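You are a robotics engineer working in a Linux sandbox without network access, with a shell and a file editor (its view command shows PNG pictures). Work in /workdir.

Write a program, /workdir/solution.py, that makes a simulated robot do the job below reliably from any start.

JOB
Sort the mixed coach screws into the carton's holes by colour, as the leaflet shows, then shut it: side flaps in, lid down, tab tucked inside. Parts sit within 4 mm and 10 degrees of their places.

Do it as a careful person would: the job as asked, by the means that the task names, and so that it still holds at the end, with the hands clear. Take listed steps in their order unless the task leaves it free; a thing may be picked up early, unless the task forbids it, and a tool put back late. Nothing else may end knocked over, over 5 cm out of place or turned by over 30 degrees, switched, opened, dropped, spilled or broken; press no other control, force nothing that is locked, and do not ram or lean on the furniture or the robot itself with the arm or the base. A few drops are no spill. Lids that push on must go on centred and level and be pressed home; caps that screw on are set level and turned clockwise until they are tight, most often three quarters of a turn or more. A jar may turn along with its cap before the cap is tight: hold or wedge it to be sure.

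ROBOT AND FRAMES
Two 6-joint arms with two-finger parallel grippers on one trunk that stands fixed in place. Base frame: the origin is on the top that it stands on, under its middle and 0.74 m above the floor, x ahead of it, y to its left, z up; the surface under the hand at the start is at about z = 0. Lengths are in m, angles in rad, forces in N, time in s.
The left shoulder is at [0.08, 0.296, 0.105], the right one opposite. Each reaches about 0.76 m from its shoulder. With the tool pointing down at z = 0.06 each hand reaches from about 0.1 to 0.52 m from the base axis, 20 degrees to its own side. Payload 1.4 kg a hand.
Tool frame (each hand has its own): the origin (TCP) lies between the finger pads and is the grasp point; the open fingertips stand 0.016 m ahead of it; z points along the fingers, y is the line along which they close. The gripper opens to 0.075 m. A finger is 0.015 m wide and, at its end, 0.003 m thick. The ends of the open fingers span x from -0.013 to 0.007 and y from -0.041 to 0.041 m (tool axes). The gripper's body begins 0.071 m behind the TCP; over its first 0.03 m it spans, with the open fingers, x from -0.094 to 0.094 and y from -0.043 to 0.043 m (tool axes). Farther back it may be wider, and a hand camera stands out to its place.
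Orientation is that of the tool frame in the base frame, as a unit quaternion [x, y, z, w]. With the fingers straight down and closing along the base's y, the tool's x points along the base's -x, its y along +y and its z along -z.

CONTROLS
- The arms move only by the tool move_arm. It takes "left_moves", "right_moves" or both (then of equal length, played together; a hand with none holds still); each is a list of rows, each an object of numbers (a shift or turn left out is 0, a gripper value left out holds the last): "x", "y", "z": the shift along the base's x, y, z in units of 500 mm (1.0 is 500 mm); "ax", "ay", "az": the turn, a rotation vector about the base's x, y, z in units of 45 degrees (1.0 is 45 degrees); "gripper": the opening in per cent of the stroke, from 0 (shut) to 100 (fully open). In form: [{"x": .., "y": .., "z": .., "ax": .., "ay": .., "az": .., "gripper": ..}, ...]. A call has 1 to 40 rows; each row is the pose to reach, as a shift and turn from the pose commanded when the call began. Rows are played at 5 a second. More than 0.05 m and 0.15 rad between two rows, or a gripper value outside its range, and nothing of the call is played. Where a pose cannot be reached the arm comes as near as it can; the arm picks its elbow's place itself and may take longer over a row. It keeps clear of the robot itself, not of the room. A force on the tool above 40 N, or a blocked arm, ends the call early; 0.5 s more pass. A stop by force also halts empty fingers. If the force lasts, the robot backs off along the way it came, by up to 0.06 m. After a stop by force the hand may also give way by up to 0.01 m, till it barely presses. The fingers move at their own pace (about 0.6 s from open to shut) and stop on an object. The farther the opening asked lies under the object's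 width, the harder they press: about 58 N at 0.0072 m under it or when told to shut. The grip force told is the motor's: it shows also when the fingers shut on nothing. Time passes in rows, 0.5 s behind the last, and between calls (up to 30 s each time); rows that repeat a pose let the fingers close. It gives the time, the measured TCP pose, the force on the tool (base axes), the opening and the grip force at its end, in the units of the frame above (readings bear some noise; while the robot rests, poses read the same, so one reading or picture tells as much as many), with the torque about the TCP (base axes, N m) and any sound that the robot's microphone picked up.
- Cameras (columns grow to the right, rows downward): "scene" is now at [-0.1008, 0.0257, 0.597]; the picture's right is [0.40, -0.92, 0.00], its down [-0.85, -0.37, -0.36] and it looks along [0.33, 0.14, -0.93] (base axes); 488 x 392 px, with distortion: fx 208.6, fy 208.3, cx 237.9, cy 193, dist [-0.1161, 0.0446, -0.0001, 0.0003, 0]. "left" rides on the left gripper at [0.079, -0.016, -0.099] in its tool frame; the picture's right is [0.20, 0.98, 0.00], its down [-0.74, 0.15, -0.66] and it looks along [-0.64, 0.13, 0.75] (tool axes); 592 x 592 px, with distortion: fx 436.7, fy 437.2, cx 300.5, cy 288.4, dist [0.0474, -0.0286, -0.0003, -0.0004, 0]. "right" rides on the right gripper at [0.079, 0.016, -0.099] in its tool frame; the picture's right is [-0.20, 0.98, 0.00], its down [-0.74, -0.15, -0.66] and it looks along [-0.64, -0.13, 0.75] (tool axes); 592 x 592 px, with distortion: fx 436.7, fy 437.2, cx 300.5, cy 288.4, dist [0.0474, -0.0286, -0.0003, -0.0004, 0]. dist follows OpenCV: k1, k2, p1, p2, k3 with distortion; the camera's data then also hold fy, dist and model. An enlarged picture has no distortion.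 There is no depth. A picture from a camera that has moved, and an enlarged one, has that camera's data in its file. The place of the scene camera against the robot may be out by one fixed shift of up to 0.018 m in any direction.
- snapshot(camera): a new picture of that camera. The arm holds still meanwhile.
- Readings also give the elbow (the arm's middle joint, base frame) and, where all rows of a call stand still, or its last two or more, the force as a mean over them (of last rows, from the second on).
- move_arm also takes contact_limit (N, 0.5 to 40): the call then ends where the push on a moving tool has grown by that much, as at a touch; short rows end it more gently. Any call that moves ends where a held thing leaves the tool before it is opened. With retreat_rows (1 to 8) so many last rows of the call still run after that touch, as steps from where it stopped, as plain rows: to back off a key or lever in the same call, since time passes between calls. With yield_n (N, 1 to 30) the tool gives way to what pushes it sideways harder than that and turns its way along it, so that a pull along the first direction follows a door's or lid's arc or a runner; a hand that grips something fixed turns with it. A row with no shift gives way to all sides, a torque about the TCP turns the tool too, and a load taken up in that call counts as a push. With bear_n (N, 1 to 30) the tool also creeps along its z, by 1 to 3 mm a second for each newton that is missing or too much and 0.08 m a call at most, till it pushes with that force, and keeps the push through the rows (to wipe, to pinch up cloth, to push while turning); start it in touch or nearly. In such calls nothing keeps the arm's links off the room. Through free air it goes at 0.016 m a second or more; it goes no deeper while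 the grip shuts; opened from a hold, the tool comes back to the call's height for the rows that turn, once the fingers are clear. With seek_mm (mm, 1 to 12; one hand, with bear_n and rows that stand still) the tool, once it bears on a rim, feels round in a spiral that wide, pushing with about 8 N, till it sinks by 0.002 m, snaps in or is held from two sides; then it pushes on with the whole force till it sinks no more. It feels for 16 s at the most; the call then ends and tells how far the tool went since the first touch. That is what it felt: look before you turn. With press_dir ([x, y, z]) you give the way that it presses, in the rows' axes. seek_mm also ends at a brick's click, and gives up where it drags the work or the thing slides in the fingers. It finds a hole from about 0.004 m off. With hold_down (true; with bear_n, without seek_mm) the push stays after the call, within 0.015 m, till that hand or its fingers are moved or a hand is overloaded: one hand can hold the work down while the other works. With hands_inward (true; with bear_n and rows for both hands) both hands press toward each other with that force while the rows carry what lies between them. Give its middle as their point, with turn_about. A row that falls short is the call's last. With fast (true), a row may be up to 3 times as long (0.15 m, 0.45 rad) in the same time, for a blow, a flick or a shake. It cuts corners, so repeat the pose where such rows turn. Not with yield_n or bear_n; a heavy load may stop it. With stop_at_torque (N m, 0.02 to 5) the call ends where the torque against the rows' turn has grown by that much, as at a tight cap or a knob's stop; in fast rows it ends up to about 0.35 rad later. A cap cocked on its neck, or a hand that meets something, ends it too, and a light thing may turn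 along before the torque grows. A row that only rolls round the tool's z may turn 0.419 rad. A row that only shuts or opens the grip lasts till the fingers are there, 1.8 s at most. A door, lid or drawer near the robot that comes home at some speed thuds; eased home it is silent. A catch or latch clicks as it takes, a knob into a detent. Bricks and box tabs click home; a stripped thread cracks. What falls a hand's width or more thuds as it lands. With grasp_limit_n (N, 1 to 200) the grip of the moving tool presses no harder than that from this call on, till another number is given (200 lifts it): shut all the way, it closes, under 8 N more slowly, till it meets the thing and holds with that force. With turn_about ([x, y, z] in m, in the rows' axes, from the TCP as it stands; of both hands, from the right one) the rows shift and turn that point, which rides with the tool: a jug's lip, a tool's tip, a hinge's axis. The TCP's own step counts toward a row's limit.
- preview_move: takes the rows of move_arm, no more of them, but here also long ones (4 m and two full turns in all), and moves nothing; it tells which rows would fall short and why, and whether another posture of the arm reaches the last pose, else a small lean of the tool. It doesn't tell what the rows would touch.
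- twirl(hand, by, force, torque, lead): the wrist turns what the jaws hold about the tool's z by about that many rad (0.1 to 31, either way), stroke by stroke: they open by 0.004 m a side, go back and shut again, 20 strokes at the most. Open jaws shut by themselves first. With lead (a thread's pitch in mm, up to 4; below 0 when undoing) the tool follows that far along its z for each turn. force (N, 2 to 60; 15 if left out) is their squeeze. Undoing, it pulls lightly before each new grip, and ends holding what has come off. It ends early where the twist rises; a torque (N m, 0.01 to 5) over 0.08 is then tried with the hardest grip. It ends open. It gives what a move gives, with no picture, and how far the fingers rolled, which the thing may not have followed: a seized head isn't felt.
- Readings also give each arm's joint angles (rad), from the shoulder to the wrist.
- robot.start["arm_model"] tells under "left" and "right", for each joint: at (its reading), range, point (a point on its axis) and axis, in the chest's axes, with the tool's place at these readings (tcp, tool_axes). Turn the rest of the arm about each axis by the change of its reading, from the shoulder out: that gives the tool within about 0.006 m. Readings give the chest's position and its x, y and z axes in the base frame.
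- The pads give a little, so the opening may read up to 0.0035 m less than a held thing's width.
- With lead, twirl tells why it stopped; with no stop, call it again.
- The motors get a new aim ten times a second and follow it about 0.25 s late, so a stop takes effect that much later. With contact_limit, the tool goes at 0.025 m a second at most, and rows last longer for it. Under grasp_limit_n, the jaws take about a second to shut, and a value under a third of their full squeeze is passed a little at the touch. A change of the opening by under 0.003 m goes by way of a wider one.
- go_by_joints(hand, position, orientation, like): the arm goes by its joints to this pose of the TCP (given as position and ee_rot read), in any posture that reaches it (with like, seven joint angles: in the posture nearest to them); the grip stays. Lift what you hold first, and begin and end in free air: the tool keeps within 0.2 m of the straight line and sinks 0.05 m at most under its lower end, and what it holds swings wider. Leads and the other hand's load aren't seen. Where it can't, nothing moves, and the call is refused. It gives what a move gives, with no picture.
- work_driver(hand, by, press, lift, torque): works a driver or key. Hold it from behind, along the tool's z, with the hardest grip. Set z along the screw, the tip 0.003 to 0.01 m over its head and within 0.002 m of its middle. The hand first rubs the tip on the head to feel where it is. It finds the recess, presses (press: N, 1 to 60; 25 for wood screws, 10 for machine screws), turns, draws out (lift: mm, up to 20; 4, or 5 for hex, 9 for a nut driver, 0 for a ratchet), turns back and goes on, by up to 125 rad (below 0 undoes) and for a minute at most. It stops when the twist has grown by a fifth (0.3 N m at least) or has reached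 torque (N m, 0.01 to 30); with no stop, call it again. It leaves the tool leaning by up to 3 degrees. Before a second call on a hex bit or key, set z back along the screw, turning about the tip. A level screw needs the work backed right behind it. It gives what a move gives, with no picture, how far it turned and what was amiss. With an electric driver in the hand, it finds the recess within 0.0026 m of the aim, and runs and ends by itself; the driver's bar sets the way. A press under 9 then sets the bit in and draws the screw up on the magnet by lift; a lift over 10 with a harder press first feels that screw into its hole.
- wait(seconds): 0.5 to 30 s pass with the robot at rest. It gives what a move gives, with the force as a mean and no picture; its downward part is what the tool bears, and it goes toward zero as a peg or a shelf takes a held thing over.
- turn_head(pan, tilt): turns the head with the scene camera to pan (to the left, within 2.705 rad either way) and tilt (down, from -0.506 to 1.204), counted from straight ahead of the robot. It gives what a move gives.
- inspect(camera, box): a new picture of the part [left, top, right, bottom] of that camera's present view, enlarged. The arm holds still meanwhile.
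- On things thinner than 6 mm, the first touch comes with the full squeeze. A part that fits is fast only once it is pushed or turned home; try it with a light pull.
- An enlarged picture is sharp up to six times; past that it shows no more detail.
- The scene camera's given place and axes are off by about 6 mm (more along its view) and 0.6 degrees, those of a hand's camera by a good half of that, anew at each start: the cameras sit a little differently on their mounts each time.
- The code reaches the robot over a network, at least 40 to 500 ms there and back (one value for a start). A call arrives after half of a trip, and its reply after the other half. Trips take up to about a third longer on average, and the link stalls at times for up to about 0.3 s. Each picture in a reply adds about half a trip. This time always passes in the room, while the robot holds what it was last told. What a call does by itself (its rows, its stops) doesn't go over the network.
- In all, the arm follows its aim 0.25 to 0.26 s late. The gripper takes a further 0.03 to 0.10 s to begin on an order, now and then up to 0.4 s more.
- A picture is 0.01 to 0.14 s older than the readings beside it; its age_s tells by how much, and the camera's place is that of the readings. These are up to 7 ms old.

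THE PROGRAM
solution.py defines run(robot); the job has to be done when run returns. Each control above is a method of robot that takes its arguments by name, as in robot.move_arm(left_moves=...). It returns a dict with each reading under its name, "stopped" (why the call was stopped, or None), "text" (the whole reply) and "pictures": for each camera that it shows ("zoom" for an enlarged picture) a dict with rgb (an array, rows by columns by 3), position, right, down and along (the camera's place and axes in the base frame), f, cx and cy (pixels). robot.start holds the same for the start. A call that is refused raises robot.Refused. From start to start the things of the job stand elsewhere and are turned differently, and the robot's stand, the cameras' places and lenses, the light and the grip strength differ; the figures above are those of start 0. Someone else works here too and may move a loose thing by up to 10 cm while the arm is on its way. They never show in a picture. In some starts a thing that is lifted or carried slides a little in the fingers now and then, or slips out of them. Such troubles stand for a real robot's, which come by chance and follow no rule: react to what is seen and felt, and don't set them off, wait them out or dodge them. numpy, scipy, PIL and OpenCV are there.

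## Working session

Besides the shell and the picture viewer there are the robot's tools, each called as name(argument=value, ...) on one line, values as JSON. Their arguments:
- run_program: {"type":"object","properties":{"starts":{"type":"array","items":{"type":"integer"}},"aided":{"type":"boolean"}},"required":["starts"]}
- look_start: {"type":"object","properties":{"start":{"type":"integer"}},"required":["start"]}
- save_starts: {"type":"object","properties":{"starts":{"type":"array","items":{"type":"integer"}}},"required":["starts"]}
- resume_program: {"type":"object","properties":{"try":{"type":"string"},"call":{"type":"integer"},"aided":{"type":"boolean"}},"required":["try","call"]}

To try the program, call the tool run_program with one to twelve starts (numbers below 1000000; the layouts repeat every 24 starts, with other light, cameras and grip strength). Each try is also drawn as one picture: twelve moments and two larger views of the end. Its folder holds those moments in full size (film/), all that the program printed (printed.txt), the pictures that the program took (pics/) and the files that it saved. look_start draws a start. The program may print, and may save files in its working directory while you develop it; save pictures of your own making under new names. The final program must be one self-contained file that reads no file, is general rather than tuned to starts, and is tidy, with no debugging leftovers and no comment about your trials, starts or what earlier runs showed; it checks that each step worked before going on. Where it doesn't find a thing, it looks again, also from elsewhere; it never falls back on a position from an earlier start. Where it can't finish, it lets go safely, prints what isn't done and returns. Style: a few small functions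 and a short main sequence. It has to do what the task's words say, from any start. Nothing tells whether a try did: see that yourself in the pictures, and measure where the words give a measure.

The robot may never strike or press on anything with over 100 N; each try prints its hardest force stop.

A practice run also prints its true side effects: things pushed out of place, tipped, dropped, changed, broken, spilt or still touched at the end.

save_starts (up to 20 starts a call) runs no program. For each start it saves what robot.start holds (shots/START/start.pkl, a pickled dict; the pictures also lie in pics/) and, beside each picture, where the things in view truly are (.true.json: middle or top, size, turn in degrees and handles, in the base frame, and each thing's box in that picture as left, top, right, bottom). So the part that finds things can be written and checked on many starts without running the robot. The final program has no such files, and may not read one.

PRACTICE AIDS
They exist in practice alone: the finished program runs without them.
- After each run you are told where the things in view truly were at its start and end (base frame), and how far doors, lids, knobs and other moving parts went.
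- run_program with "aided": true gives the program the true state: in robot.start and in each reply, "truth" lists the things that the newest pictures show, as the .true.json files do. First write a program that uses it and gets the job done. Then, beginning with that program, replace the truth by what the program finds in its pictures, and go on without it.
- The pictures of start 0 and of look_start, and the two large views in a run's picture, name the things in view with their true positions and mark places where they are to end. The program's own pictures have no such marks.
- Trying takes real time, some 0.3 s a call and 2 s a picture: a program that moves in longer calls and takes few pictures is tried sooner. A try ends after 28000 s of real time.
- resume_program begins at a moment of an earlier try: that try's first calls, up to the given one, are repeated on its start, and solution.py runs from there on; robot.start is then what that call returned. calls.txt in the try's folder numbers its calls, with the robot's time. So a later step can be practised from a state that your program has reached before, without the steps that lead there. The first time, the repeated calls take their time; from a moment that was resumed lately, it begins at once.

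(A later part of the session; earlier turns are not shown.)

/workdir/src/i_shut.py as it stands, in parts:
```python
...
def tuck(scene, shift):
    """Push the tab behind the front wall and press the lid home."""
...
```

run_program(starts=[103,104,105,106,107,108,109,110,111,112,113,114], aided=false)

```text
start 103: the program ran to its end; ended at 493 s after 272 calls; force stops 0; side effects: none; picture: runs/054_start103/film.png
truly, at the start (base frame, m): coach screw carton middle [0.213, 0.132, 0.028], turned -84.0 degrees; yellow coach screw middle [0.228, 0.312, 0.029], turned -85.0 degrees; yellow coach screw middle [0.171, -0.152, 0.029], turned -118.0 degrees; yellow coach screw middle [0.238, -0.131, 0.029], turned -118.0 degrees; black coach screw middle [0.178, 0.308, 0.029], turned -85.0 degrees; black coach screw middle [0.215, -0.175, 0.029], turned -118.0 degrees; zinc coach screw middle [0.224, 0.362, 0.029], turned -85.0 degrees; zinc coach screw middle [0.194, -0.108, 0.029], turned -118.0 degrees; leaflet middle [0.413, 0.343, 0.133], turned -90.0 degrees; left coach screw carton flap middle [0.204, 0.217, 0.069], turned to 132.0 degrees (shut 0.0, open 200.0); coach screw carton tab middle [0.309, 0.141, 0.132], turned to 36.0 degrees (shut 5.0, open 100.0); screw block middle [0.201, 0.335, 0.014], turned -85.0 degrees; coach screw carton lid middle [0.284, 0.139, 0.092], turned to 128.0 degrees (shut 0.0, open 200.0); screw block middle [0.204, -0.142, 0.014], turned -118.0 degrees; right coach screw carton flap middle [0.221, 0.045, 0.068], turned to 138.0 degrees (shut 0.0, open 200.0)
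truly, at the end (base frame, m): coach screw carton middle [0.215, 0.132, 0.028], turned -83.0 degrees; yellow coach screw middle [0.192, 0.147, 0.027], turned -23.0 degrees; yellow coach screw middle [0.233, 0.152, 0.027], turned -23.0 degrees; black coach screw middle [0.197, 0.113, 0.027], turned 157.0 degrees; black coach screw middle [0.237, 0.118, 0.027], turned -23.0 degrees; zinc coach screw middle [0.241, 0.084, 0.027], turned 156.0 degrees; zinc coach screw middle [0.201, 0.08, 0.027], turned -23.0 degrees; leaflet middle [0.413, 0.343, 0.133], turned -90.0 degrees; screw block middle [0.2, 0.335, 0.014], turned -86.0 degrees; left coach screw carton flap middle [0.208, 0.19, 0.057], turned to 1.5 degrees (shut 0.0, open 200.0); screw block middle [0.204, -0.142, 0.014], turned -118.0 degrees; coach screw carton lid middle [0.217, 0.133, 0.059], turned to 0.0 degrees (shut 0.0, open 200.0); coach screw carton tab middle [0.174, 0.127, 0.052], turned to 5.8 degrees (shut 5.0, open 100.0); right coach screw carton flap middle [0.221, 0.074, 0.057], turned to 1.5 degrees (shut 0.0, open 200.0)
truly, parts that move: left coach screw carton flap turns from 0 (shut) to 200 (open) degrees: 132 at the start, -0 to 132.1 on the way, 1.5 at the end; coach screw carton tab turns from 5 (shut) to 100 (open) degrees: 36 at the start, -6.8 to 36 on the way, 5.8 at the end; coach screw carton lid turns from 0 (shut) to 200 (open) degrees: 128 at the start, -0 to 130.1 on the way, 0 at the end; right coach screw carton flap turns from 0 (shut) to 200 (open) degrees: 138 at the start, -0 to 138.1 on the way, 1.5 at the end
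The screws are sorted and the carton is shut.

start 104: the program ran to its end; ended at 626 s after 283 calls; force stops 0; side effects: none; picture: runs/054_start104/film.png
truly, at the start (base frame, m): coach screw carton middle [0.146, 0.111, 0.028], turned -96.0 degrees; yellow coach screw middle [0.217, 0.345, 0.029], turned -123.0 degrees; yellow coach screw middle [0.231, 0.276, 0.029], turned -123.0 degrees; yellow coach screw middle [0.149, -0.074, 0.029], turned -121.0 degrees; yellow coach screw middle [0.218, -0.058, 0.029], turned -121.0 degrees; black coach screw middle [0.19, 0.303, 0.029], turned -123.0 degrees; black coach screw middle [0.192, -0.1, 0.029], turned -121.0 degrees; zinc coach screw middle [0.259, 0.317, 0.029], turned -123.0 degrees; zinc coach screw middle [0.175, -0.032, 0.029], turned -121.0 degrees; screw block middle [0.224, 0.31, 0.014], turned -123.0 degrees; leaflet middle [0.434, 0.383, 0.133], turned -90.0 degrees; left coach screw carton flap middle [0.154, 0.197, 0.069], turned to 132.0 degrees (shut 0.0, open 200.0); coach screw carton tab middle [0.242, 0.101, 0.132], turned to 36.0 degrees (shut 5.0, open 100.0); coach screw carton lid middle [0.217, 0.104, 0.092], turned to 128.0 degrees (shut 0.0, open 200.0); right coach screw carton flap middle [0.137, 0.024, 0.068], turned to 138.0 degrees (shut 0.0, open 200.0); screw block middle [0.184, -0.066, 0.014], turned -121.0 degrees
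truly, at the end (base frame, m): coach screw carton middle [0.156, 0.113, 0.028], turned -92.0 degrees; yellow coach screw middle [0.178, 0.163, 0.027], turned -93.0 degrees; yellow coach screw middle [0.139, 0.165, 0.027], turned 87.0 degrees; yellow coach screw middle [0.177, 0.129, 0.027], turned 148.0 degrees; yellow coach screw middle [0.137, 0.131, 0.027], turned 28.0 degrees; black coach screw middle [0.136, 0.097, 0.027], turned 147.0 degrees; black coach screw middle [0.176, 0.095, 0.027], turned -33.0 degrees; zinc coach screw middle [0.174, 0.061, 0.027], turned -152.0 degrees; zinc coach screw middle [0.134, 0.063, 0.027], turned -153.0 degrees; leaflet middle [0.434, 0.383, 0.133], turned -90.0 degrees; screw block middle [0.224, 0.31, 0.014], turned -123.0 degrees; left coach screw carton flap middle [0.158, 0.171, 0.057], turned to 1.5 degrees (shut 0.0, open 200.0); coach screw carton lid middle [0.158, 0.113, 0.059], turned to 0.0 degrees (shut 0.0, open 200.0)
truly, parts that move: left coach screw carton flap turns from 0 (shut) to 200 (open) degrees: 132 at the start, -0 to 132.1 on the way, 1.5 at the end; coach screw carton tab turns from 5 (shut) to 100 (open) degrees: 36 at the start, -11.3 to 38.2 on the way, 5.8 at the end; coach screw carton lid turns from 0 (shut) to 200 (open) degrees: 128 at the start, -0 to 129.3 on the way, 0 at the end; right coach screw carton flap turns from 0 (shut) to 200 (open) degrees: 138 at the start, -0 to 138.1 on the way, 1.5 at the end
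Looking things over again: the lid is not home.
The screws are sorted and the carton is shut.

start 105: the program ran to its end; ended at 762 s after 360 calls; force stops 0; side effects: none; picture: runs/054_start105/film.png
truly, at the start (base frame, m): coach screw carton middle [0.16, 0.153, 0.028], turned -110.0 degrees; yellow coach screw middle [0.215, 0.398, 0.029], turned -112.0 degrees; yellow coach screw middle [0.242, 0.332, 0.029], turned -112.0 degrees; yellow coach screw middle [0.169, -0.171, 0.029], turned -57.0 degrees; yellow coach screw middle [0.183, -0.102, 0.029], turned -57.0 degrees; black coach screw middle [0.195, 0.352, 0.029], turned -112.0 degrees; black coach screw middle [0.211, -0.144, 0.029], turned -57.0 degrees; zinc coach screw middle [0.261, 0.379, 0.029], turned -112.0 degrees; zinc coach screw middle [0.141, -0.129, 0.029], turned -57.0 degrees; left coach screw carton flap middle [0.19, 0.234, 0.069], turned to 132.0 degrees (shut 0.0, open 200.0); screw block middle [0.228, 0.365, 0.014], turned -112.0 degrees; leaflet middle [0.434, 0.436, 0.133], turned -91.0 degrees; coach screw carton tab middle [0.251, 0.12, 0.132], turned to 36.0 degrees (shut 5.0, open 100.0); coach screw carton lid middle [0.228, 0.128, 0.092], turned to 128.0 degrees (shut 0.0, open 200.0); right coach screw carton flap middle [0.13, 0.071, 0.068], turned to 138.0 degrees (shut 0.0, open 200.0); screw block middle [0.176, -0.136, 0.014], turned -57.0 degrees
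truly, at the end (base frame, m): coach screw carton middle [0.164, 0.152, 0.028], turned -110.0 degrees; yellow coach screw middle [0.2, 0.193, 0.027], turned -169.0 degrees; yellow coach screw middle [0.151, 0.175, 0.027], turned -50.0 degrees; yellow coach screw middle [0.188, 0.162, 0.027], turned 10.0 degrees; black coach screw middle [0.177, 0.13, 0.027], turned 129.0 degrees; black coach screw middle [0.139, 0.143, 0.027], turned 10.0 degrees; zinc coach screw middle [0.165, 0.097, 0.027], turned -171.0 degrees; zinc coach screw middle [0.127, 0.111, 0.027], turned 10.0 degrees; leaflet middle [0.434, 0.436, 0.133], turned -91.0 degrees; screw block middle [0.228, 0.365, 0.014], turned -112.0 degrees; left coach screw carton flap middle [0.194, 0.233, 0.069], turned to 132.1 degrees (shut 0.0, open 200.0); coach screw carton tab middle [0.255, 0.119, 0.132], turned to 36.0 degrees (shut 5.0, open 100.0); screw block middle [0.176, -0.137, 0.014], turned -57.0 degrees; coach screw carton lid middle [0.232, 0.127, 0.091], turned to 128.6 degrees (shut 0.0, open 200.0)
truly, parts that move: left coach screw carton flap turns from 0 (shut) to 200 (open) degrees: 132 at the start, 132 to 132.1 on the way, 132.1 at the end; coach screw carton tab turns from 5 (shut) to 100 (open) degrees: 36 at the start, 36 to 36 on the way, 36 at the end; coach screw carton lid turns from 0 (shut) to 200 (open) degrees: 128 at the start, 128 to 128.6 on the way, 128.6 at the end; right coach screw carton flap turns from 0 (shut) to 200 (open) degrees: 138 at the start, 138 to 138.1 on the way, 138.1 at the end
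Looking things over again: the screw slipped out of the fingers.
Looking things over again: not every screw is to be seen.
Looking things over again: not every screw is to be seen.
Looking things over again: a hole of the carton is empty.
Looking things over again: not every screw is to be seen.
Looking things over again: not every screw is to be seen.
Looking things over again: not every screw is to be seen.
Looking things over again: not every screw is to be seen.
Looking things over again: not every screw is to be seen.
Looking things over again: not every screw is to be seen.
Looking things over again: not every screw is to be seen.
Looking things over again: not every screw is to be seen.
Not done: the carton is not shut. Screws still to sort: yellow.

start 106: the program ran to its end; ended at 516 s after 260 calls; force stops 0; side effects: none; picture: runs/054_start106/film.png
truly, at the start (base frame, m): coach screw carton middle [0.187, 0.148, 0.028], turned -87.0 degrees; yellow coach screw middle [0.215, 0.359, 0.029], turned -81.0 degrees; yellow coach screw middle [0.266, -0.111, 0.029], turned -100.0 degrees; yellow coach screw middle [0.323, -0.07, 0.029], turned -100.0 degrees; black coach screw middle [0.315, -0.12, 0.029], turned -100.0 degrees; zinc coach screw middle [0.274, -0.062, 0.029], turned -100.0 degrees; coach screw carton tab middle [0.284, 0.154, 0.132], turned to 36.0 degrees (shut 5.0, open 100.0); left coach screw carton flap middle [0.183, 0.234, 0.069], turned to 132.0 degrees (shut 0.0, open 200.0); coach screw carton lid middle [0.259, 0.152, 0.092], turned to 128.0 degrees (shut 0.0, open 200.0); leaflet middle [0.43, 0.428, 0.133], turned -91.0 degrees; screw block middle [0.186, 0.379, 0.014], turned -81.0 degrees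; screw block middle [0.295, -0.091, 0.014], turned -100.0 degrees; right coach screw carton flap middle [0.192, 0.061, 0.068], turned to 138.0 degrees (shut 0.0, open 200.0)
truly, at the end (base frame, m): coach screw carton middle [0.192, 0.151, 0.028], turned -85.0 degrees; yellow coach screw middle [0.17, 0.167, 0.027], turned -25.0 degrees; yellow coach screw middle [0.211, 0.17, 0.027], turned -25.0 degrees; black coach screw middle [0.174, 0.132, 0.027], turned 155.0 degrees; black coach screw middle [0.213, 0.136, 0.027], turned -27.0 degrees; zinc coach screw middle [0.175, 0.098, 0.027], turned -85.0 degrees; zinc coach screw middle [0.216, 0.102, 0.027], turned -26.0 degrees; leaflet middle [0.43, 0.428, 0.133], turned -91.0 degrees; left coach screw carton flap middle [0.187, 0.209, 0.057], turned to 1.5 degrees (shut 0.0, open 200.0); screw block middle [0.186, 0.379, 0.014], turned -81.0 degrees; coach screw carton lid middle [0.194, 0.151, 0.059], turned to 0.0 degrees (shut 0.0, open 200.0); screw block middle [0.294, -0.091, 0.014], turned -100.0 degrees; coach screw carton tab middle [0.151, 0.148, 0.052], turned to 5.8 degrees (shut 5.0, open 100.0); right coach screw carton flap middle [0.196, 0.093, 0.057], turned to 1.5 degrees (shut 0.0, open 200.0)
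truly, parts that move: coach screw carton tab turns from 5 (shut) to 100 (open) degrees: 36 at the start, -11.9 to 36 on the way, 5.8 at the end; left coach screw carton flap turns from 0 (shut) to 200 (open) degrees: 132 at the start, -0 to 132.1 on the way, 1.5 at the end; coach screw carton lid turns from 0 (shut) to 200 (open) degrees: 128 at the start, -0 to 129.1 on the way, 0 at the end; right coach screw carton flap turns from 0 (shut) to 200 (open) degrees: 138 at the start, -0 to 138.1 on the way, 1.5 at the end
The screws are sorted and the carton is shut.

start 107: the program ran to its end; ended at 538 s after 271 calls; force stops 0; side effects: none; picture: runs/054_start107/film.png
truly, at the start (base frame, m): coach screw carton middle [0.148, 0.041, 0.028], turned -91.0 degrees; yellow coach screw middle [0.21, 0.322, 0.029], turned -94.0 degrees; yellow coach screw middle [0.256, 0.268, 0.029], turned -94.0 degrees; yellow coach screw middle [0.187, -0.233, 0.029], turned -78.0 degrees; yellow coach screw middle [0.225, -0.173, 0.029], turned -78.0 degrees; black coach screw middle [0.206, 0.272, 0.029], turned -94.0 degrees; black coach screw middle [0.236, -0.222, 0.029], turned -78.0 degrees; zinc coach screw middle [0.26, 0.318, 0.029], turned -94.0 degrees; zinc coach screw middle [0.177, -0.184, 0.029], turned -78.0 degrees; screw block middle [0.233, 0.295, 0.014], turned -94.0 degrees; leaflet middle [0.445, 0.265, 0.133], turned -90.0 degrees; screw block middle [0.206, -0.203, 0.014], turned -78.0 degrees; left coach screw carton flap middle [0.149, 0.127, 0.069], turned to 132.0 degrees (shut 0.0, open 200.0); coach screw carton tab middle [0.244, 0.04, 0.132], turned to 36.0 degrees (shut 5.0, open 100.0); coach screw carton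 lid middle [0.22, 0.041, 0.092], turned to 128.0 degrees (shut 0.0, open 200.0); right coach screw carton flap middle [0.147, -0.046, 0.068], turned to 138.0 degrees (shut 0.0, open 200.0)
truly, at the end (base frame, m): coach screw carton middle [0.157, 0.044, 0.028], turned -88.0 degrees; yellow coach screw middle [0.175, 0.096, 0.027], turned 151.0 degrees; yellow coach screw middle [0.135, 0.094, 0.027], turned -149.0 degrees; yellow coach screw middle [0.136, 0.06, 0.027], turned -29.0 degrees; yellow coach screw middle [0.176, 0.061, 0.027], turned -29.0 degrees; black coach screw middle [0.177, 0.027, 0.027], turned -87.0 degrees; black coach screw middle [0.137, 0.026, 0.027], turned -29.0 degrees; zinc coach screw middle [0.178, -0.006, 0.027], turned -150.0 degrees; zinc coach screw middle [0.137, -0.008, 0.027], turned -29.0 degrees; leaflet middle [0.445, 0.265, 0.133], turned -90.0 degrees; screw block middle [0.232, 0.295, 0.014], turned -94.0 degrees; screw block middle [0.206, -0.203, 0.014], turned -78.0 degrees
truly, parts that move: left coach screw carton flap turns from 0 (shut) to 200 (open) degrees: 132 at the start, -0 to 132.1 on the way, 1.5 at the end; coach screw carton tab turns from 5 (shut) to 100 (open) degrees: 36 at the start, -11.1 to 36 on the way, 5.8 at the end; coach screw carton lid turns from 0 (shut) to 200 (open) degrees: 128 at the start, -0 to 129.3 on the way, 0 at the end; right coach screw carton flap turns from 0 (shut) to 200 (open) degrees: 138 at the start, -0 to 138.1 on the way, 1.5 at the end
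The screws are sorted and the carton is shut.

start 108: the program ran to its end; ended at 553 s after 273 calls; force stops 0; side effects: none; picture: runs/054_start108/film.png
truly, at the start (base frame, m): coach screw carton middle [0.137, 0.065, 0.028], turned -98.0 degrees; yellow coach screw middle [0.205, 0.379, 0.029], turned -107.0 degrees; yellow coach screw middle [0.237, 0.316, 0.029], turned -107.0 degrees; yellow coach screw middle [0.216, -0.262, 0.029], turned -58.0 degrees; yellow coach screw middle [0.231, -0.193, 0.029], turned -58.0 degrees; black coach screw middle [0.19, 0.331, 0.029], turned -107.0 degrees; black coach screw middle [0.258, -0.235, 0.029], turned -58.0 degrees; zinc coach screw middle [0.252, 0.364, 0.029], turned -107.0 degrees; zinc coach screw middle [0.189, -0.22, 0.029], turned -58.0 degrees; leaflet middle [0.437, 0.269, 0.133], turned -86.0 degrees; screw block middle [0.221, 0.347, 0.014], turned -107.0 degrees; screw block middle [0.223, -0.228, 0.014], turned -58.0 degrees; left coach screw carton flap middle [0.148, 0.151, 0.069], turned to 132.0 degrees (shut 0.0, open 200.0); coach screw carton tab middle [0.232, 0.053, 0.132], turned to 36.0 degrees (shut 5.0, open 100.0); coach screw carton lid middle [0.208, 0.056, 0.092], turned to 128.0 degrees (shut 0.0, open 200.0); right coach screw carton flap middle [0.125, -0.021, 0.068], turned to 138.0 degrees (shut 0.0, open 200.0)
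truly, at the end (base frame, m): coach screw carton middle [0.142, 0.065, 0.028], turned -96.0 degrees; yellow coach screw middle [0.167, 0.113, 0.027], turned -96.0 degrees; yellow coach screw middle [0.128, 0.117, 0.027], turned 84.0 degrees; yellow coach screw middle [0.124, 0.084, 0.027], turned 84.0 degrees; yellow coach screw middle [0.164, 0.079, 0.027], turned 24.0 degrees; black coach screw middle [0.121, 0.05, 0.027], turned 143.0 degrees; black coach screw middle [0.16, 0.046, 0.027], turned 24.0 degrees; zinc coach screw middle [0.157, 0.012, 0.027], turned -157.0 degrees; zinc coach screw middle [0.117, 0.017, 0.027], turned -95.0 degrees; leaflet middle [0.437, 0.269, 0.133], turned -86.0 degrees; screw block middle [0.221, 0.347, 0.014], turned -107.0 degrees; screw block middle [0.223, -0.228, 0.014], turned -58.0 degrees; left coach screw carton flap middle [0.148, 0.123, 0.057], turned to 1.5 degrees (shut 0.0, open 200.0)
truly, parts that move: left coach screw carton flap turns from 0 (shut) to 200 (open) degrees: 132 at the start, -0 to 132.1 on the way, 1.5 at the end; coach screw carton tab turns from 5 (shut) to 100 (open) degrees: 36 at the start, -5.9 to 36 on the way, 5.8 at the end; coach screw carton lid turns from 0 (shut) to 200 (open) degrees: 128 at the start, -0 to 129.7 on the way, 0 at the end; right coach screw carton flap turns from 0 (shut) to 200 (open) degrees: 138 at the start, -0 to 138.1 on the way, 1.5 at the end
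The screws are sorted and the carton is shut.

start 109: the program ran to its end; ended at 539 s after 197 calls; force stops 0; side effects: none; picture: runs/054_start109/film.png
truly, at the start (base frame, m): coach screw carton middle [0.167, 0.109, 0.028], turned -95.0 degrees; yellow coach screw middle [0.292, 0.389, 0.029], turned -85.0 degrees; yellow coach screw middle [0.116, -0.137, 0.029], turned -112.0 degrees; yellow coach screw middle [0.181, -0.109, 0.029], turned -112.0 degrees; black coach screw middle [0.242, 0.384, 0.029], turned -85.0 degrees; black coach screw middle [0.162, -0.156, 0.029], turned -112.0 degrees; zinc coach screw middle [0.288, 0.438, 0.029], turned -85.0 degrees; zinc coach screw middle [0.135, -0.091, 0.029], turned -112.0 degrees; screw block middle [0.265, 0.411, 0.014], turned -85.0 degrees; left coach screw carton flap middle [0.174, 0.195, 0.069], turned to 132.0 degrees (shut 0.0, open 200.0); leaflet middle [0.45, 0.407, 0.133], turned -90.0 degrees; coach screw carton tab middle [0.263, 0.101, 0.132], turned to 36.0 degrees (shut 5.0, open 100.0); coach screw carton lid middle [0.239, 0.103, 0.092], turned to 128.0 degrees (shut 0.0, open 200.0); right coach screw carton flap middle [0.161, 0.022, 0.068], turned to 138.0 degrees (shut 0.0, open 200.0); screw block middle [0.149, -0.123, 0.014], turned -112.0 degrees
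truly, at the end (base frame, m): coach screw carton middle [0.167, 0.108, 0.028], turned -95.0 degrees; yellow coach screw middle [0.305, 0.258, 0.005], turned -49.0 degrees; yellow coach screw middle [0.192, 0.157, 0.027], turned -95.0 degrees; yellow coach screw middle [0.116, -0.137, 0.029], turned -112.0 degrees; yellow coach screw middle [0.181, -0.109, 0.029], turned -112.0 degrees; black coach screw middle [0.242, 0.384, 0.029], turned -85.0 degrees; black coach screw middle [0.162, -0.156, 0.029], turned -112.0 degrees; zinc coach screw middle [0.287, 0.438, 0.029], turned -85.0 degrees; zinc coach screw middle [0.135, -0.091, 0.029], turned -112.0 degrees; coach screw carton tab middle [0.264, 0.101, 0.132], turned to 36.0 degrees (shut 5.0, open 100.0); coach screw carton lid middle [0.239, 0.103, 0.091], turned to 128.1 degrees (shut 0.0, open 200.0); left coach screw carton flap middle [0.174, 0.194, 0.069], turned to 132.0 degrees (shut 0.0, open 200.0); leaflet middle [0.45, 0.407, 0.133], turned -90.0 degrees; screw block middle [0.265, 0.411, 0.014], turned -85.0 degrees; right coach screw carton flap middle [0.16, 0.021, 0.068], turned to 138.0 degrees (shut 0.0, open 200.0); screw block middle [0.149, -0.123, 0.014], turned -112.0 degrees
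truly, parts that move: left coach screw carton flap turns from 0 (shut) to 200 (open) degrees: 132 at the start, 132 to 132 on the way, 132 at the end; coach screw carton tab turns from 5 (shut) to 100 (open) degrees: 36 at the start, 36 to 36 on the way, 36 at the end; coach screw carton lid turns from 0 (shut) to 200 (open) degrees: 128 at the start, 128 to 128.1 on the way, 128.1 at the end; right coach screw carton flap turns from 0 (shut) to 200 (open) degrees: 138 at the start, 138 to 138 on the way, 138 at the end
Looking things over again: the screw slipped out of the fingers.
Looking things over again: not every screw is to be seen.
Looking things over again: not every screw is to be seen.
Looking things over again: not every screw is to be seen.
Looking things over again: not every screw is to be seen.
Looking things over again: not every screw is to be seen.
Looking things over again: not every screw is to be seen.
Looking things over again: not every screw is to be seen.
Looking things over again: not every screw is to be seen.
Looking things over again: not every screw is to be seen.
Looking things over again: not every screw is to be seen.
Looking things over again: not every screw is to be seen.
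Not done: the carton is not shut. Screws still to sort: yellow, yellow, yellow, black, black, zinc, zinc.

start 110: the program ran to its end; ended at 513 s after 272 calls; force stops 0; side effects: none; picture: runs/054_start110/film.png
truly, at the start (base frame, m): coach screw carton middle [0.124, 0.098, 0.028], turned -73.0 degrees; yellow coach screw middle [0.231, 0.326, 0.029], turned -114.0 degrees; yellow coach screw middle [0.256, 0.26, 0.029], turned -114.0 degrees; yellow coach screw middle [0.121, -0.112, 0.029], turned -94.0 degrees; yellow coach screw middle [0.175, -0.065, 0.029], turned -94.0 degrees; black coach screw middle [0.171, -0.115, 0.029], turned -94.0 degrees; zinc coach screw middle [0.276, 0.305, 0.029], turned -114.0 degrees; zinc coach screw middle [0.125, -0.062, 0.029], turned -94.0 degrees; screw block middle [0.243, 0.293, 0.014], turned -114.0 degrees; leaflet middle [0.451, 0.341, 0.133], turned -90.0 degrees; coach screw carton tab middle [0.216, 0.126, 0.132], turned to 36.0 degrees (shut 5.0, open 100.0); coach screw carton lid middle [0.192, 0.119, 0.092], turned to 128.0 degrees (shut 0.0, open 200.0); left coach screw carton flap middle [0.098, 0.18, 0.069], turned to 132.0 degrees (shut 0.0, open 200.0); right coach screw carton flap middle [0.149, 0.014, 0.068], turned to 138.0 degrees (shut 0.0, open 200.0); screw block middle [0.148, -0.089, 0.014], turned -94.0 degrees
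truly, at the end (base frame, m): coach screw carton middle [0.131, 0.101, 0.028], turned -71.0 degrees; yellow coach screw middle [0.095, 0.143, 0.027], turned -132.0 degrees; yellow coach screw middle [0.133, 0.156, 0.027], turned 170.0 degrees; yellow coach screw middle [0.144, 0.124, 0.027], turned -12.0 degrees; yellow coach screw middle [0.106, 0.111, 0.027], turned 50.0 degrees; black coach screw middle [0.118, 0.078, 0.027], turned 109.0 degrees; black coach screw middle [0.156, 0.092, 0.027], turned -10.0 degrees; zinc coach screw middle [0.129, 0.046, 0.027], turned 169.0 degrees; zinc coach screw middle [0.167, 0.06, 0.027], turned -131.0 degrees; leaflet middle [0.451, 0.341, 0.133], turned -90.0 degrees; screw block middle [0.243, 0.293, 0.014], turned -114.0 degrees; left coach screw carton flap middle [0.112, 0.156, 0.057], turned to 1.5 degrees (shut 0.0, open 200.0)
truly, parts that move: coach screw carton tab turns from 5 (shut) to 100 (open) degrees: 36 at the start, -14.5 to 36 on the way, 5.8 at the end; coach screw carton lid turns from 0 (shut) to 200 (open) degrees: 128 at the start, -0 to 130.3 on the way, 0 at the end; left coach screw carton flap turns from 0 (shut) to 200 (open) degrees: 132 at the start, -0 to 132.1 on the way, 1.5 at the end; right coach screw carton flap turns from 0 (shut) to 200 (open) degrees: 138 at the start, -0 to 138.2 on the way, 1.5 at the end
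The screws are sorted and the carton is shut.

start 111: the program ran to its end; ended at 511 s after 243 calls; force stops 0; side effects: none; picture: runs/054_start111/film.png
truly, at the start (base frame, m): coach screw carton middle [0.178, 0.154, 0.028], turned -82.0 degrees; yellow coach screw middle [0.146, 0.476, 0.029], turned -98.0 degrees; yellow coach screw middle [0.188, 0.419, 0.029], turned -98.0 degrees; yellow coach screw middle [0.239, -0.072, 0.029], turned -72.0 degrees; yellow coach screw middle [0.271, -0.009, 0.029], turned -72.0 degrees; black coach screw middle [0.139, 0.426, 0.029], turned -98.0 degrees; black coach screw middle [0.286, -0.056, 0.029], turned -72.0 degrees; zinc coach screw middle [0.196, 0.469, 0.029], turned -98.0 degrees; zinc coach screw middle [0.223, -0.024, 0.029], turned -72.0 degrees; screw block middle [0.167, 0.448, 0.014], turned -98.0 degrees; leaflet middle [0.361, 0.335, 0.133], turned -94.0 degrees; left coach screw carton flap middle [0.165, 0.239, 0.069], turned to 132.0 degrees (shut 0.0, open 200.0); screw block middle [0.255, -0.04, 0.014], turned -72.0 degrees; coach screw carton lid middle [0.25, 0.164, 0.091], turned to 129.4 degrees (shut 0.0, open 200.0); coach screw carton tab middle [0.274, 0.168, 0.131], turned to 31.3 degrees (shut 5.0, open 100.0); right coach screw carton flap middle [0.19, 0.067, 0.068], turned to 138.0 degrees (shut 0.0, open 200.0)
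truly, at the end (base frame, m): coach screw carton middle [0.183, 0.155, 0.028], turned -81.0 degrees; yellow coach screw middle [0.2, 0.176, 0.027], turned -21.0 degrees; yellow coach screw middle [0.161, 0.169, 0.027], turned -21.0 degrees; black coach screw middle [0.166, 0.136, 0.027], turned 158.0 degrees; black coach screw middle [0.206, 0.142, 0.027], turned -21.0 degrees; zinc coach screw middle [0.211, 0.108, 0.027], turned -141.0 degrees; zinc coach screw middle [0.171, 0.102, 0.027], turned -21.0 degrees; leaflet middle [0.361, 0.335, 0.133], turned -94.0 degrees; left coach screw carton flap middle [0.174, 0.213, 0.057], turned to 1.5 degrees (shut 0.0, open 200.0); screw block middle [0.167, 0.447, 0.014], turned -98.0 degrees; coach screw carton lid middle [0.185, 0.156, 0.059], turned to 0.0 degrees (shut 0.0, open 200.0); coach screw carton tab middle [0.142, 0.149, 0.052], turned to 5.8 degrees (shut 5.0, open 100.0); right coach screw carton flap middle [0.192, 0.098, 0.057], turned to 1.5 degrees (shut 0.0, open 200.0); screw block middle [0.255, -0.04, 0.014], turned -72.0 degrees
truly, parts that move: left coach screw carton flap turns from 0 (shut) to 200 (open) degrees: 132 at the start, -0 to 132.1 on the way, 1.5 at the end; coach screw carton lid turns from 0 (shut) to 200 (open) degrees: 129.4 at the start, -0 to 130.6 on the way, 0 at the end; coach screw carton tab turns from 5 (shut) to 100 (open) degrees: 31.3 at the start, -14.2 to 32.9 on the way, 5.8 at the end; right coach screw carton flap turns from 0 (shut) to 200 (open) degrees: 138 at the start, -0 to 138.1 on the way, 1.5 at the end
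The screws are sorted and the carton is shut.

start 112: the program ran to its end; ended at 805 s after 359 calls; force stops 0; side effects: none; picture: runs/054_start112/film.png
truly, at the start (base frame, m): coach screw carton middle [0.2, 0.159, 0.028], turned -112.0 degrees; yellow coach screw middle [0.113, 0.461, 0.029], turned -59.0 degrees; yellow coach screw middle [0.181, 0.444, 0.029], turned -59.0 degrees; yellow coach screw middle [0.154, -0.15, 0.029], turned -105.0 degrees; yellow coach screw middle [0.215, -0.114, 0.029], turned -105.0 degrees; black coach screw middle [0.202, -0.162, 0.029], turned -105.0 degrees; zinc coach screw middle [0.156, 0.487, 0.029], turned -59.0 degrees; zinc coach screw middle [0.167, -0.101, 0.029], turned -105.0 degrees; screw block middle [0.147, 0.452, 0.014], turned -59.0 degrees; screw block middle [0.184, -0.132, 0.014], turned -105.0 degrees; leaflet middle [0.415, 0.398, 0.133], turned -88.0 degrees; left coach screw carton flap middle [0.232, 0.239, 0.069], turned to 132.0 degrees (shut 0.0, open 200.0); coach screw carton tab middle [0.289, 0.123, 0.132], turned to 36.0 degrees (shut 5.0, open 100.0); right coach screw carton flap middle [0.167, 0.078, 0.068], turned to 138.0 degrees (shut 0.0, open 200.0); coach screw carton lid middle [0.267, 0.132, 0.092], turned to 128.0 degrees (shut 0.0, open 200.0)
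truly, at the end (base frame, m): coach screw carton middle [0.199, 0.162, 0.028], turned -112.0 degrees; yellow coach screw middle [0.271, 0.287, 0.005], turned -9.0 degrees; yellow coach screw middle [0.237, 0.202, 0.027], turned 129.0 degrees; yellow coach screw middle [0.187, 0.185, 0.027], turned 8.0 degrees; yellow coach screw middle [0.225, 0.171, 0.027], turned 9.0 degrees; black coach screw middle [0.174, 0.154, 0.027], turned 68.0 degrees; black coach screw middle [0.212, 0.139, 0.027], turned 8.0 degrees; zinc coach screw middle [0.198, 0.107, 0.027], turned -172.0 degrees; zinc coach screw middle [0.162, 0.122, 0.027], turned 8.0 degrees; leaflet middle [0.415, 0.398, 0.133], turned -88.0 degrees; left coach screw carton flap middle [0.232, 0.242, 0.069], turned to 132.1 degrees (shut 0.0, open 200.0); screw block middle [0.147, 0.452, 0.014], turned -59.0 degrees; coach screw carton tab middle [0.291, 0.125, 0.131], turned to 36.0 degrees (shut 5.0, open 100.0); coach screw carton lid middle [0.267, 0.135, 0.091], turned to 129.8 degrees (shut 0.0, open 200.0); screw block middle [0.184, -0.132, 0.014], turned -105.0 degrees
truly, parts that move: left coach screw carton flap turns from 0 (shut) to 200 (open) degrees: 132 at the start, 132 to 132.1 on the way, 132.1 at the end; coach screw carton tab turns from 5 (shut) to 100 (open) degrees: 36 at the start, 36 to 36 on the way, 36 at the end; right coach screw carton flap turns from 0 (shut) to 200 (open) degrees: 138 at the start, 138 to 138.1 on the way, 138.1 at the end; coach screw carton lid turns from 0 (shut) to 200 (open) degrees: 128 at the start, 128 to 129.8 on the way, 129.8 at the end
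Looking things over again: the screw slipped out of the fingers.
Looking things over again: not every screw is to be seen.
Looking things over again: not every screw is to be seen.
Looking things over again: a hole of the carton is empty.
Looking things over again: not every screw is to be seen.
Looking things over again: not every screw is to be seen.
Looking things over again: not every screw is to be seen.
Looking things over again: not every screw is to be seen.
Looking things over again: not every screw is to be seen.
Looking things over again: not every screw is to be seen.
Looking things over again: not every screw is to be seen.
Looking things over again: not every screw is to be seen.
Not done: the carton is not shut. Screws still to sort: yellow.

start 113: the program ran to its end; ended at 533 s after 255 calls; force stops 0; side effects: none; picture: runs/054_start113/film.png
truly, at the start (base frame, m): coach screw carton middle [0.146, 0.102, 0.028], turned -102.0 degrees; yellow coach screw middle [0.199, 0.351, 0.029], turned -91.0 degrees; yellow coach screw middle [0.13, -0.137, 0.029], turned -121.0 degrees; yellow coach screw middle [0.199, -0.12, 0.029], turned -121.0 degrees; black coach screw middle [0.173, -0.163, 0.029], turned -121.0 degrees; zinc coach screw middle [0.2, 0.401, 0.029], turned -91.0 degrees; zinc coach screw middle [0.156, -0.094, 0.029], turned -121.0 degrees; screw block middle [0.174, 0.377, 0.014], turned -91.0 degrees; leaflet middle [0.371, 0.344, 0.133], turned -84.0 degrees; left coach screw carton flap middle [0.163, 0.186, 0.069], turned to 132.0 degrees (shut 0.0, open 200.0); screw block middle [0.165, -0.129, 0.014], turned -121.0 degrees; coach screw carton lid middle [0.216, 0.087, 0.092], turned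 to 128.0 degrees (shut 0.0, open 200.0); coach screw carton tab middle [0.24, 0.082, 0.132], turned to 36.0 degrees (shut 5.0, open 100.0); right coach screw carton flap middle [0.128, 0.017, 0.068], turned to 138.0 degrees (shut 0.0, open 200.0)
truly, at the end (base frame, m): coach screw carton middle [0.154, 0.105, 0.028], turned -101.0 degrees; yellow coach screw middle [0.184, 0.151, 0.027], turned -101.0 degrees; yellow coach screw middle [0.145, 0.159, 0.027], turned -161.0 degrees; yellow coach screw middle [0.178, 0.118, 0.027], turned 136.0 degrees; yellow coach screw middle [0.138, 0.126, 0.027], turned 18.0 degrees; black coach screw middle [0.132, 0.093, 0.027], turned 138.0 degrees; black coach screw middle [0.171, 0.085, 0.027], turned -42.0 degrees; zinc coach screw middle [0.164, 0.052, 0.027], turned -161.0 degrees; zinc coach screw middle [0.124, 0.059, 0.027], turned -162.0 degrees; leaflet middle [0.371, 0.344, 0.133], turned -84.0 degrees; screw block middle [0.174, 0.376, 0.014], turned -91.0 degrees; left coach screw carton flap middle [0.166, 0.162, 0.057], turned to 1.5 degrees (shut 0.0, open 200.0); screw block middle [0.164, -0.129, 0.014], turned -121.0 degrees; coach screw carton lid middle [0.156, 0.105, 0.059], turned to 0.0 degrees (shut 0.0, open 200.0)
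truly, parts that move: left coach screw carton flap turns from 0 (shut) to 200 (open) degrees: 132 at the start, -0 to 132.1 on the way, 1.5 at the end; coach screw carton lid turns from 0 (shut) to 200 (open) degrees: 128 at the start, -0 to 129.5 on the way, 0 at the end; coach screw carton tab turns from 5 (shut) to 100 (open) degrees: 36 at the start, -6.5 to 36 on the way, 5.8 at the end; right coach screw carton flap turns from 0 (shut) to 200 (open) degrees: 138 at the start, -0 to 138.1 on the way, 1.5 at the end
The screws are sorted and the carton is shut.

start 114: the program ran to its end; ended at 499 s after 263 calls; force stops 0; side effects: none; picture: runs/054_start114/film.png
truly, at the start (base frame, m): coach screw carton middle [0.181, 0.177, 0.028], turned -109.0 degrees; yellow coach screw middle [0.134, 0.465, 0.029], turned -55.0 degrees; yellow coach screw middle [0.204, 0.453, 0.029], turned -55.0 degrees; yellow coach screw middle [0.099, -0.098, 0.029], turned -87.0 degrees; yellow coach screw middle [0.146, -0.046, 0.029], turned -87.0 degrees; black coach screw middle [0.163, 0.424, 0.029], turned -55.0 degrees; black coach screw middle [0.149, -0.095, 0.029], turned -87.0 degrees; zinc coach screw middle [0.096, -0.048, 0.029], turned -87.0 degrees; screw block middle [0.169, 0.459, 0.014], turned -55.0 degrees; leaflet middle [0.402, 0.465, 0.133], turned -96.0 degrees; left coach screw carton flap middle [0.209, 0.258, 0.069], turned to 132.0 degrees (shut 0.0, open 200.0); screw block middle [0.122, -0.072, 0.014], turned -87.0 degrees; coach screw carton lid middle [0.249, 0.153, 0.092], turned to 128.0 degrees (shut 0.0, open 200.0)
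truly, at the end (base frame, m): coach screw carton middle [0.189, 0.177, 0.028], turned -109.0 degrees; yellow coach screw middle [0.225, 0.219, 0.027], turned -49.0 degrees; yellow coach screw middle [0.187, 0.232, 0.027], turned -168.0 degrees; yellow coach screw middle [0.176, 0.199, 0.027], turned 13.0 degrees; yellow coach screw middle [0.214, 0.187, 0.027], turned -109.0 degrees; black coach screw middle [0.165, 0.167, 0.027], turned -169.0 degrees; black coach screw middle [0.203, 0.154, 0.027], turned 11.0 degrees; zinc coach screw middle [0.192, 0.122, 0.027], turned -170.0 degrees; zinc coach screw middle [0.153, 0.135, 0.027], turned -48.0 degrees; leaflet middle [0.402, 0.465, 0.133], turned -96.0 degrees; left coach screw carton flap middle [0.208, 0.232, 0.057], turned to 1.5 degrees (shut 0.0, open 200.0); coach screw carton lid middle [0.191, 0.176, 0.059], turned to 0.0 degrees (shut 0.0, open 200.0); screw block middle [0.168, 0.458, 0.014], turned -55.0 degrees; coach screw carton tab middle [0.15, 0.19, 0.052], turned to 5.8 degrees (shut 5.0, open 100.0); right coach screw carton flap middle [0.17, 0.122, 0.057], turned to 1.5 degrees (shut 0.0, open 200.0)
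truly, parts that move: left coach screw carton flap turns from 0 (shut) to 200 (open) degrees: 132 at the start, -0 to 132.1 on the way, 1.5 at the end; coach screw carton lid turns from 0 (shut) to 200 (open) degrees: 128 at the start, -0 to 129.8 on the way, 0 at the end; coach screw carton tab turns from 5 (shut) to 100 (open) degrees: 36 at the start, -4.5 to 36 on the way, 5.8 at the end; right coach screw carton flap turns from 0 (shut) to 200 (open) degrees: 138 at the start, -0 to 138.1 on the way, 1.5 at the end
The screws are sorted and the carton is shut.
```

```bash
cd /workdir
python3 - <<'E'
from PIL import Image
ims=[Image.open(f'/workdir/runs/054_start{s}/film.png') for s in (105,109,112)];print(ims[0].size)
import glob
fs=[sorted(glob.glob(f'/workdir/runs/054_start{s}/film/*'))[-1] for s in (105,109,112)]
a=[Image.open(f).convert('RGB') for f in fs];print(a[0].size)
w,h=560,int(560*a[0].size[1]/a[0].size[0])
sh=Image.new('RGB',(w*3,h))
for i,m in enumerate(a): sh.paste(m.resize((w,h)),(i*w,0))
sh.save('/tmp/a.png')
E
for s in 105 109 112; do grep -n -i -m2 -e "left the tool" -e thud runs/054_start$s/calls.txt | cut -c1-160; done
```

```text
(1280, 1000)
(640, 400)
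```

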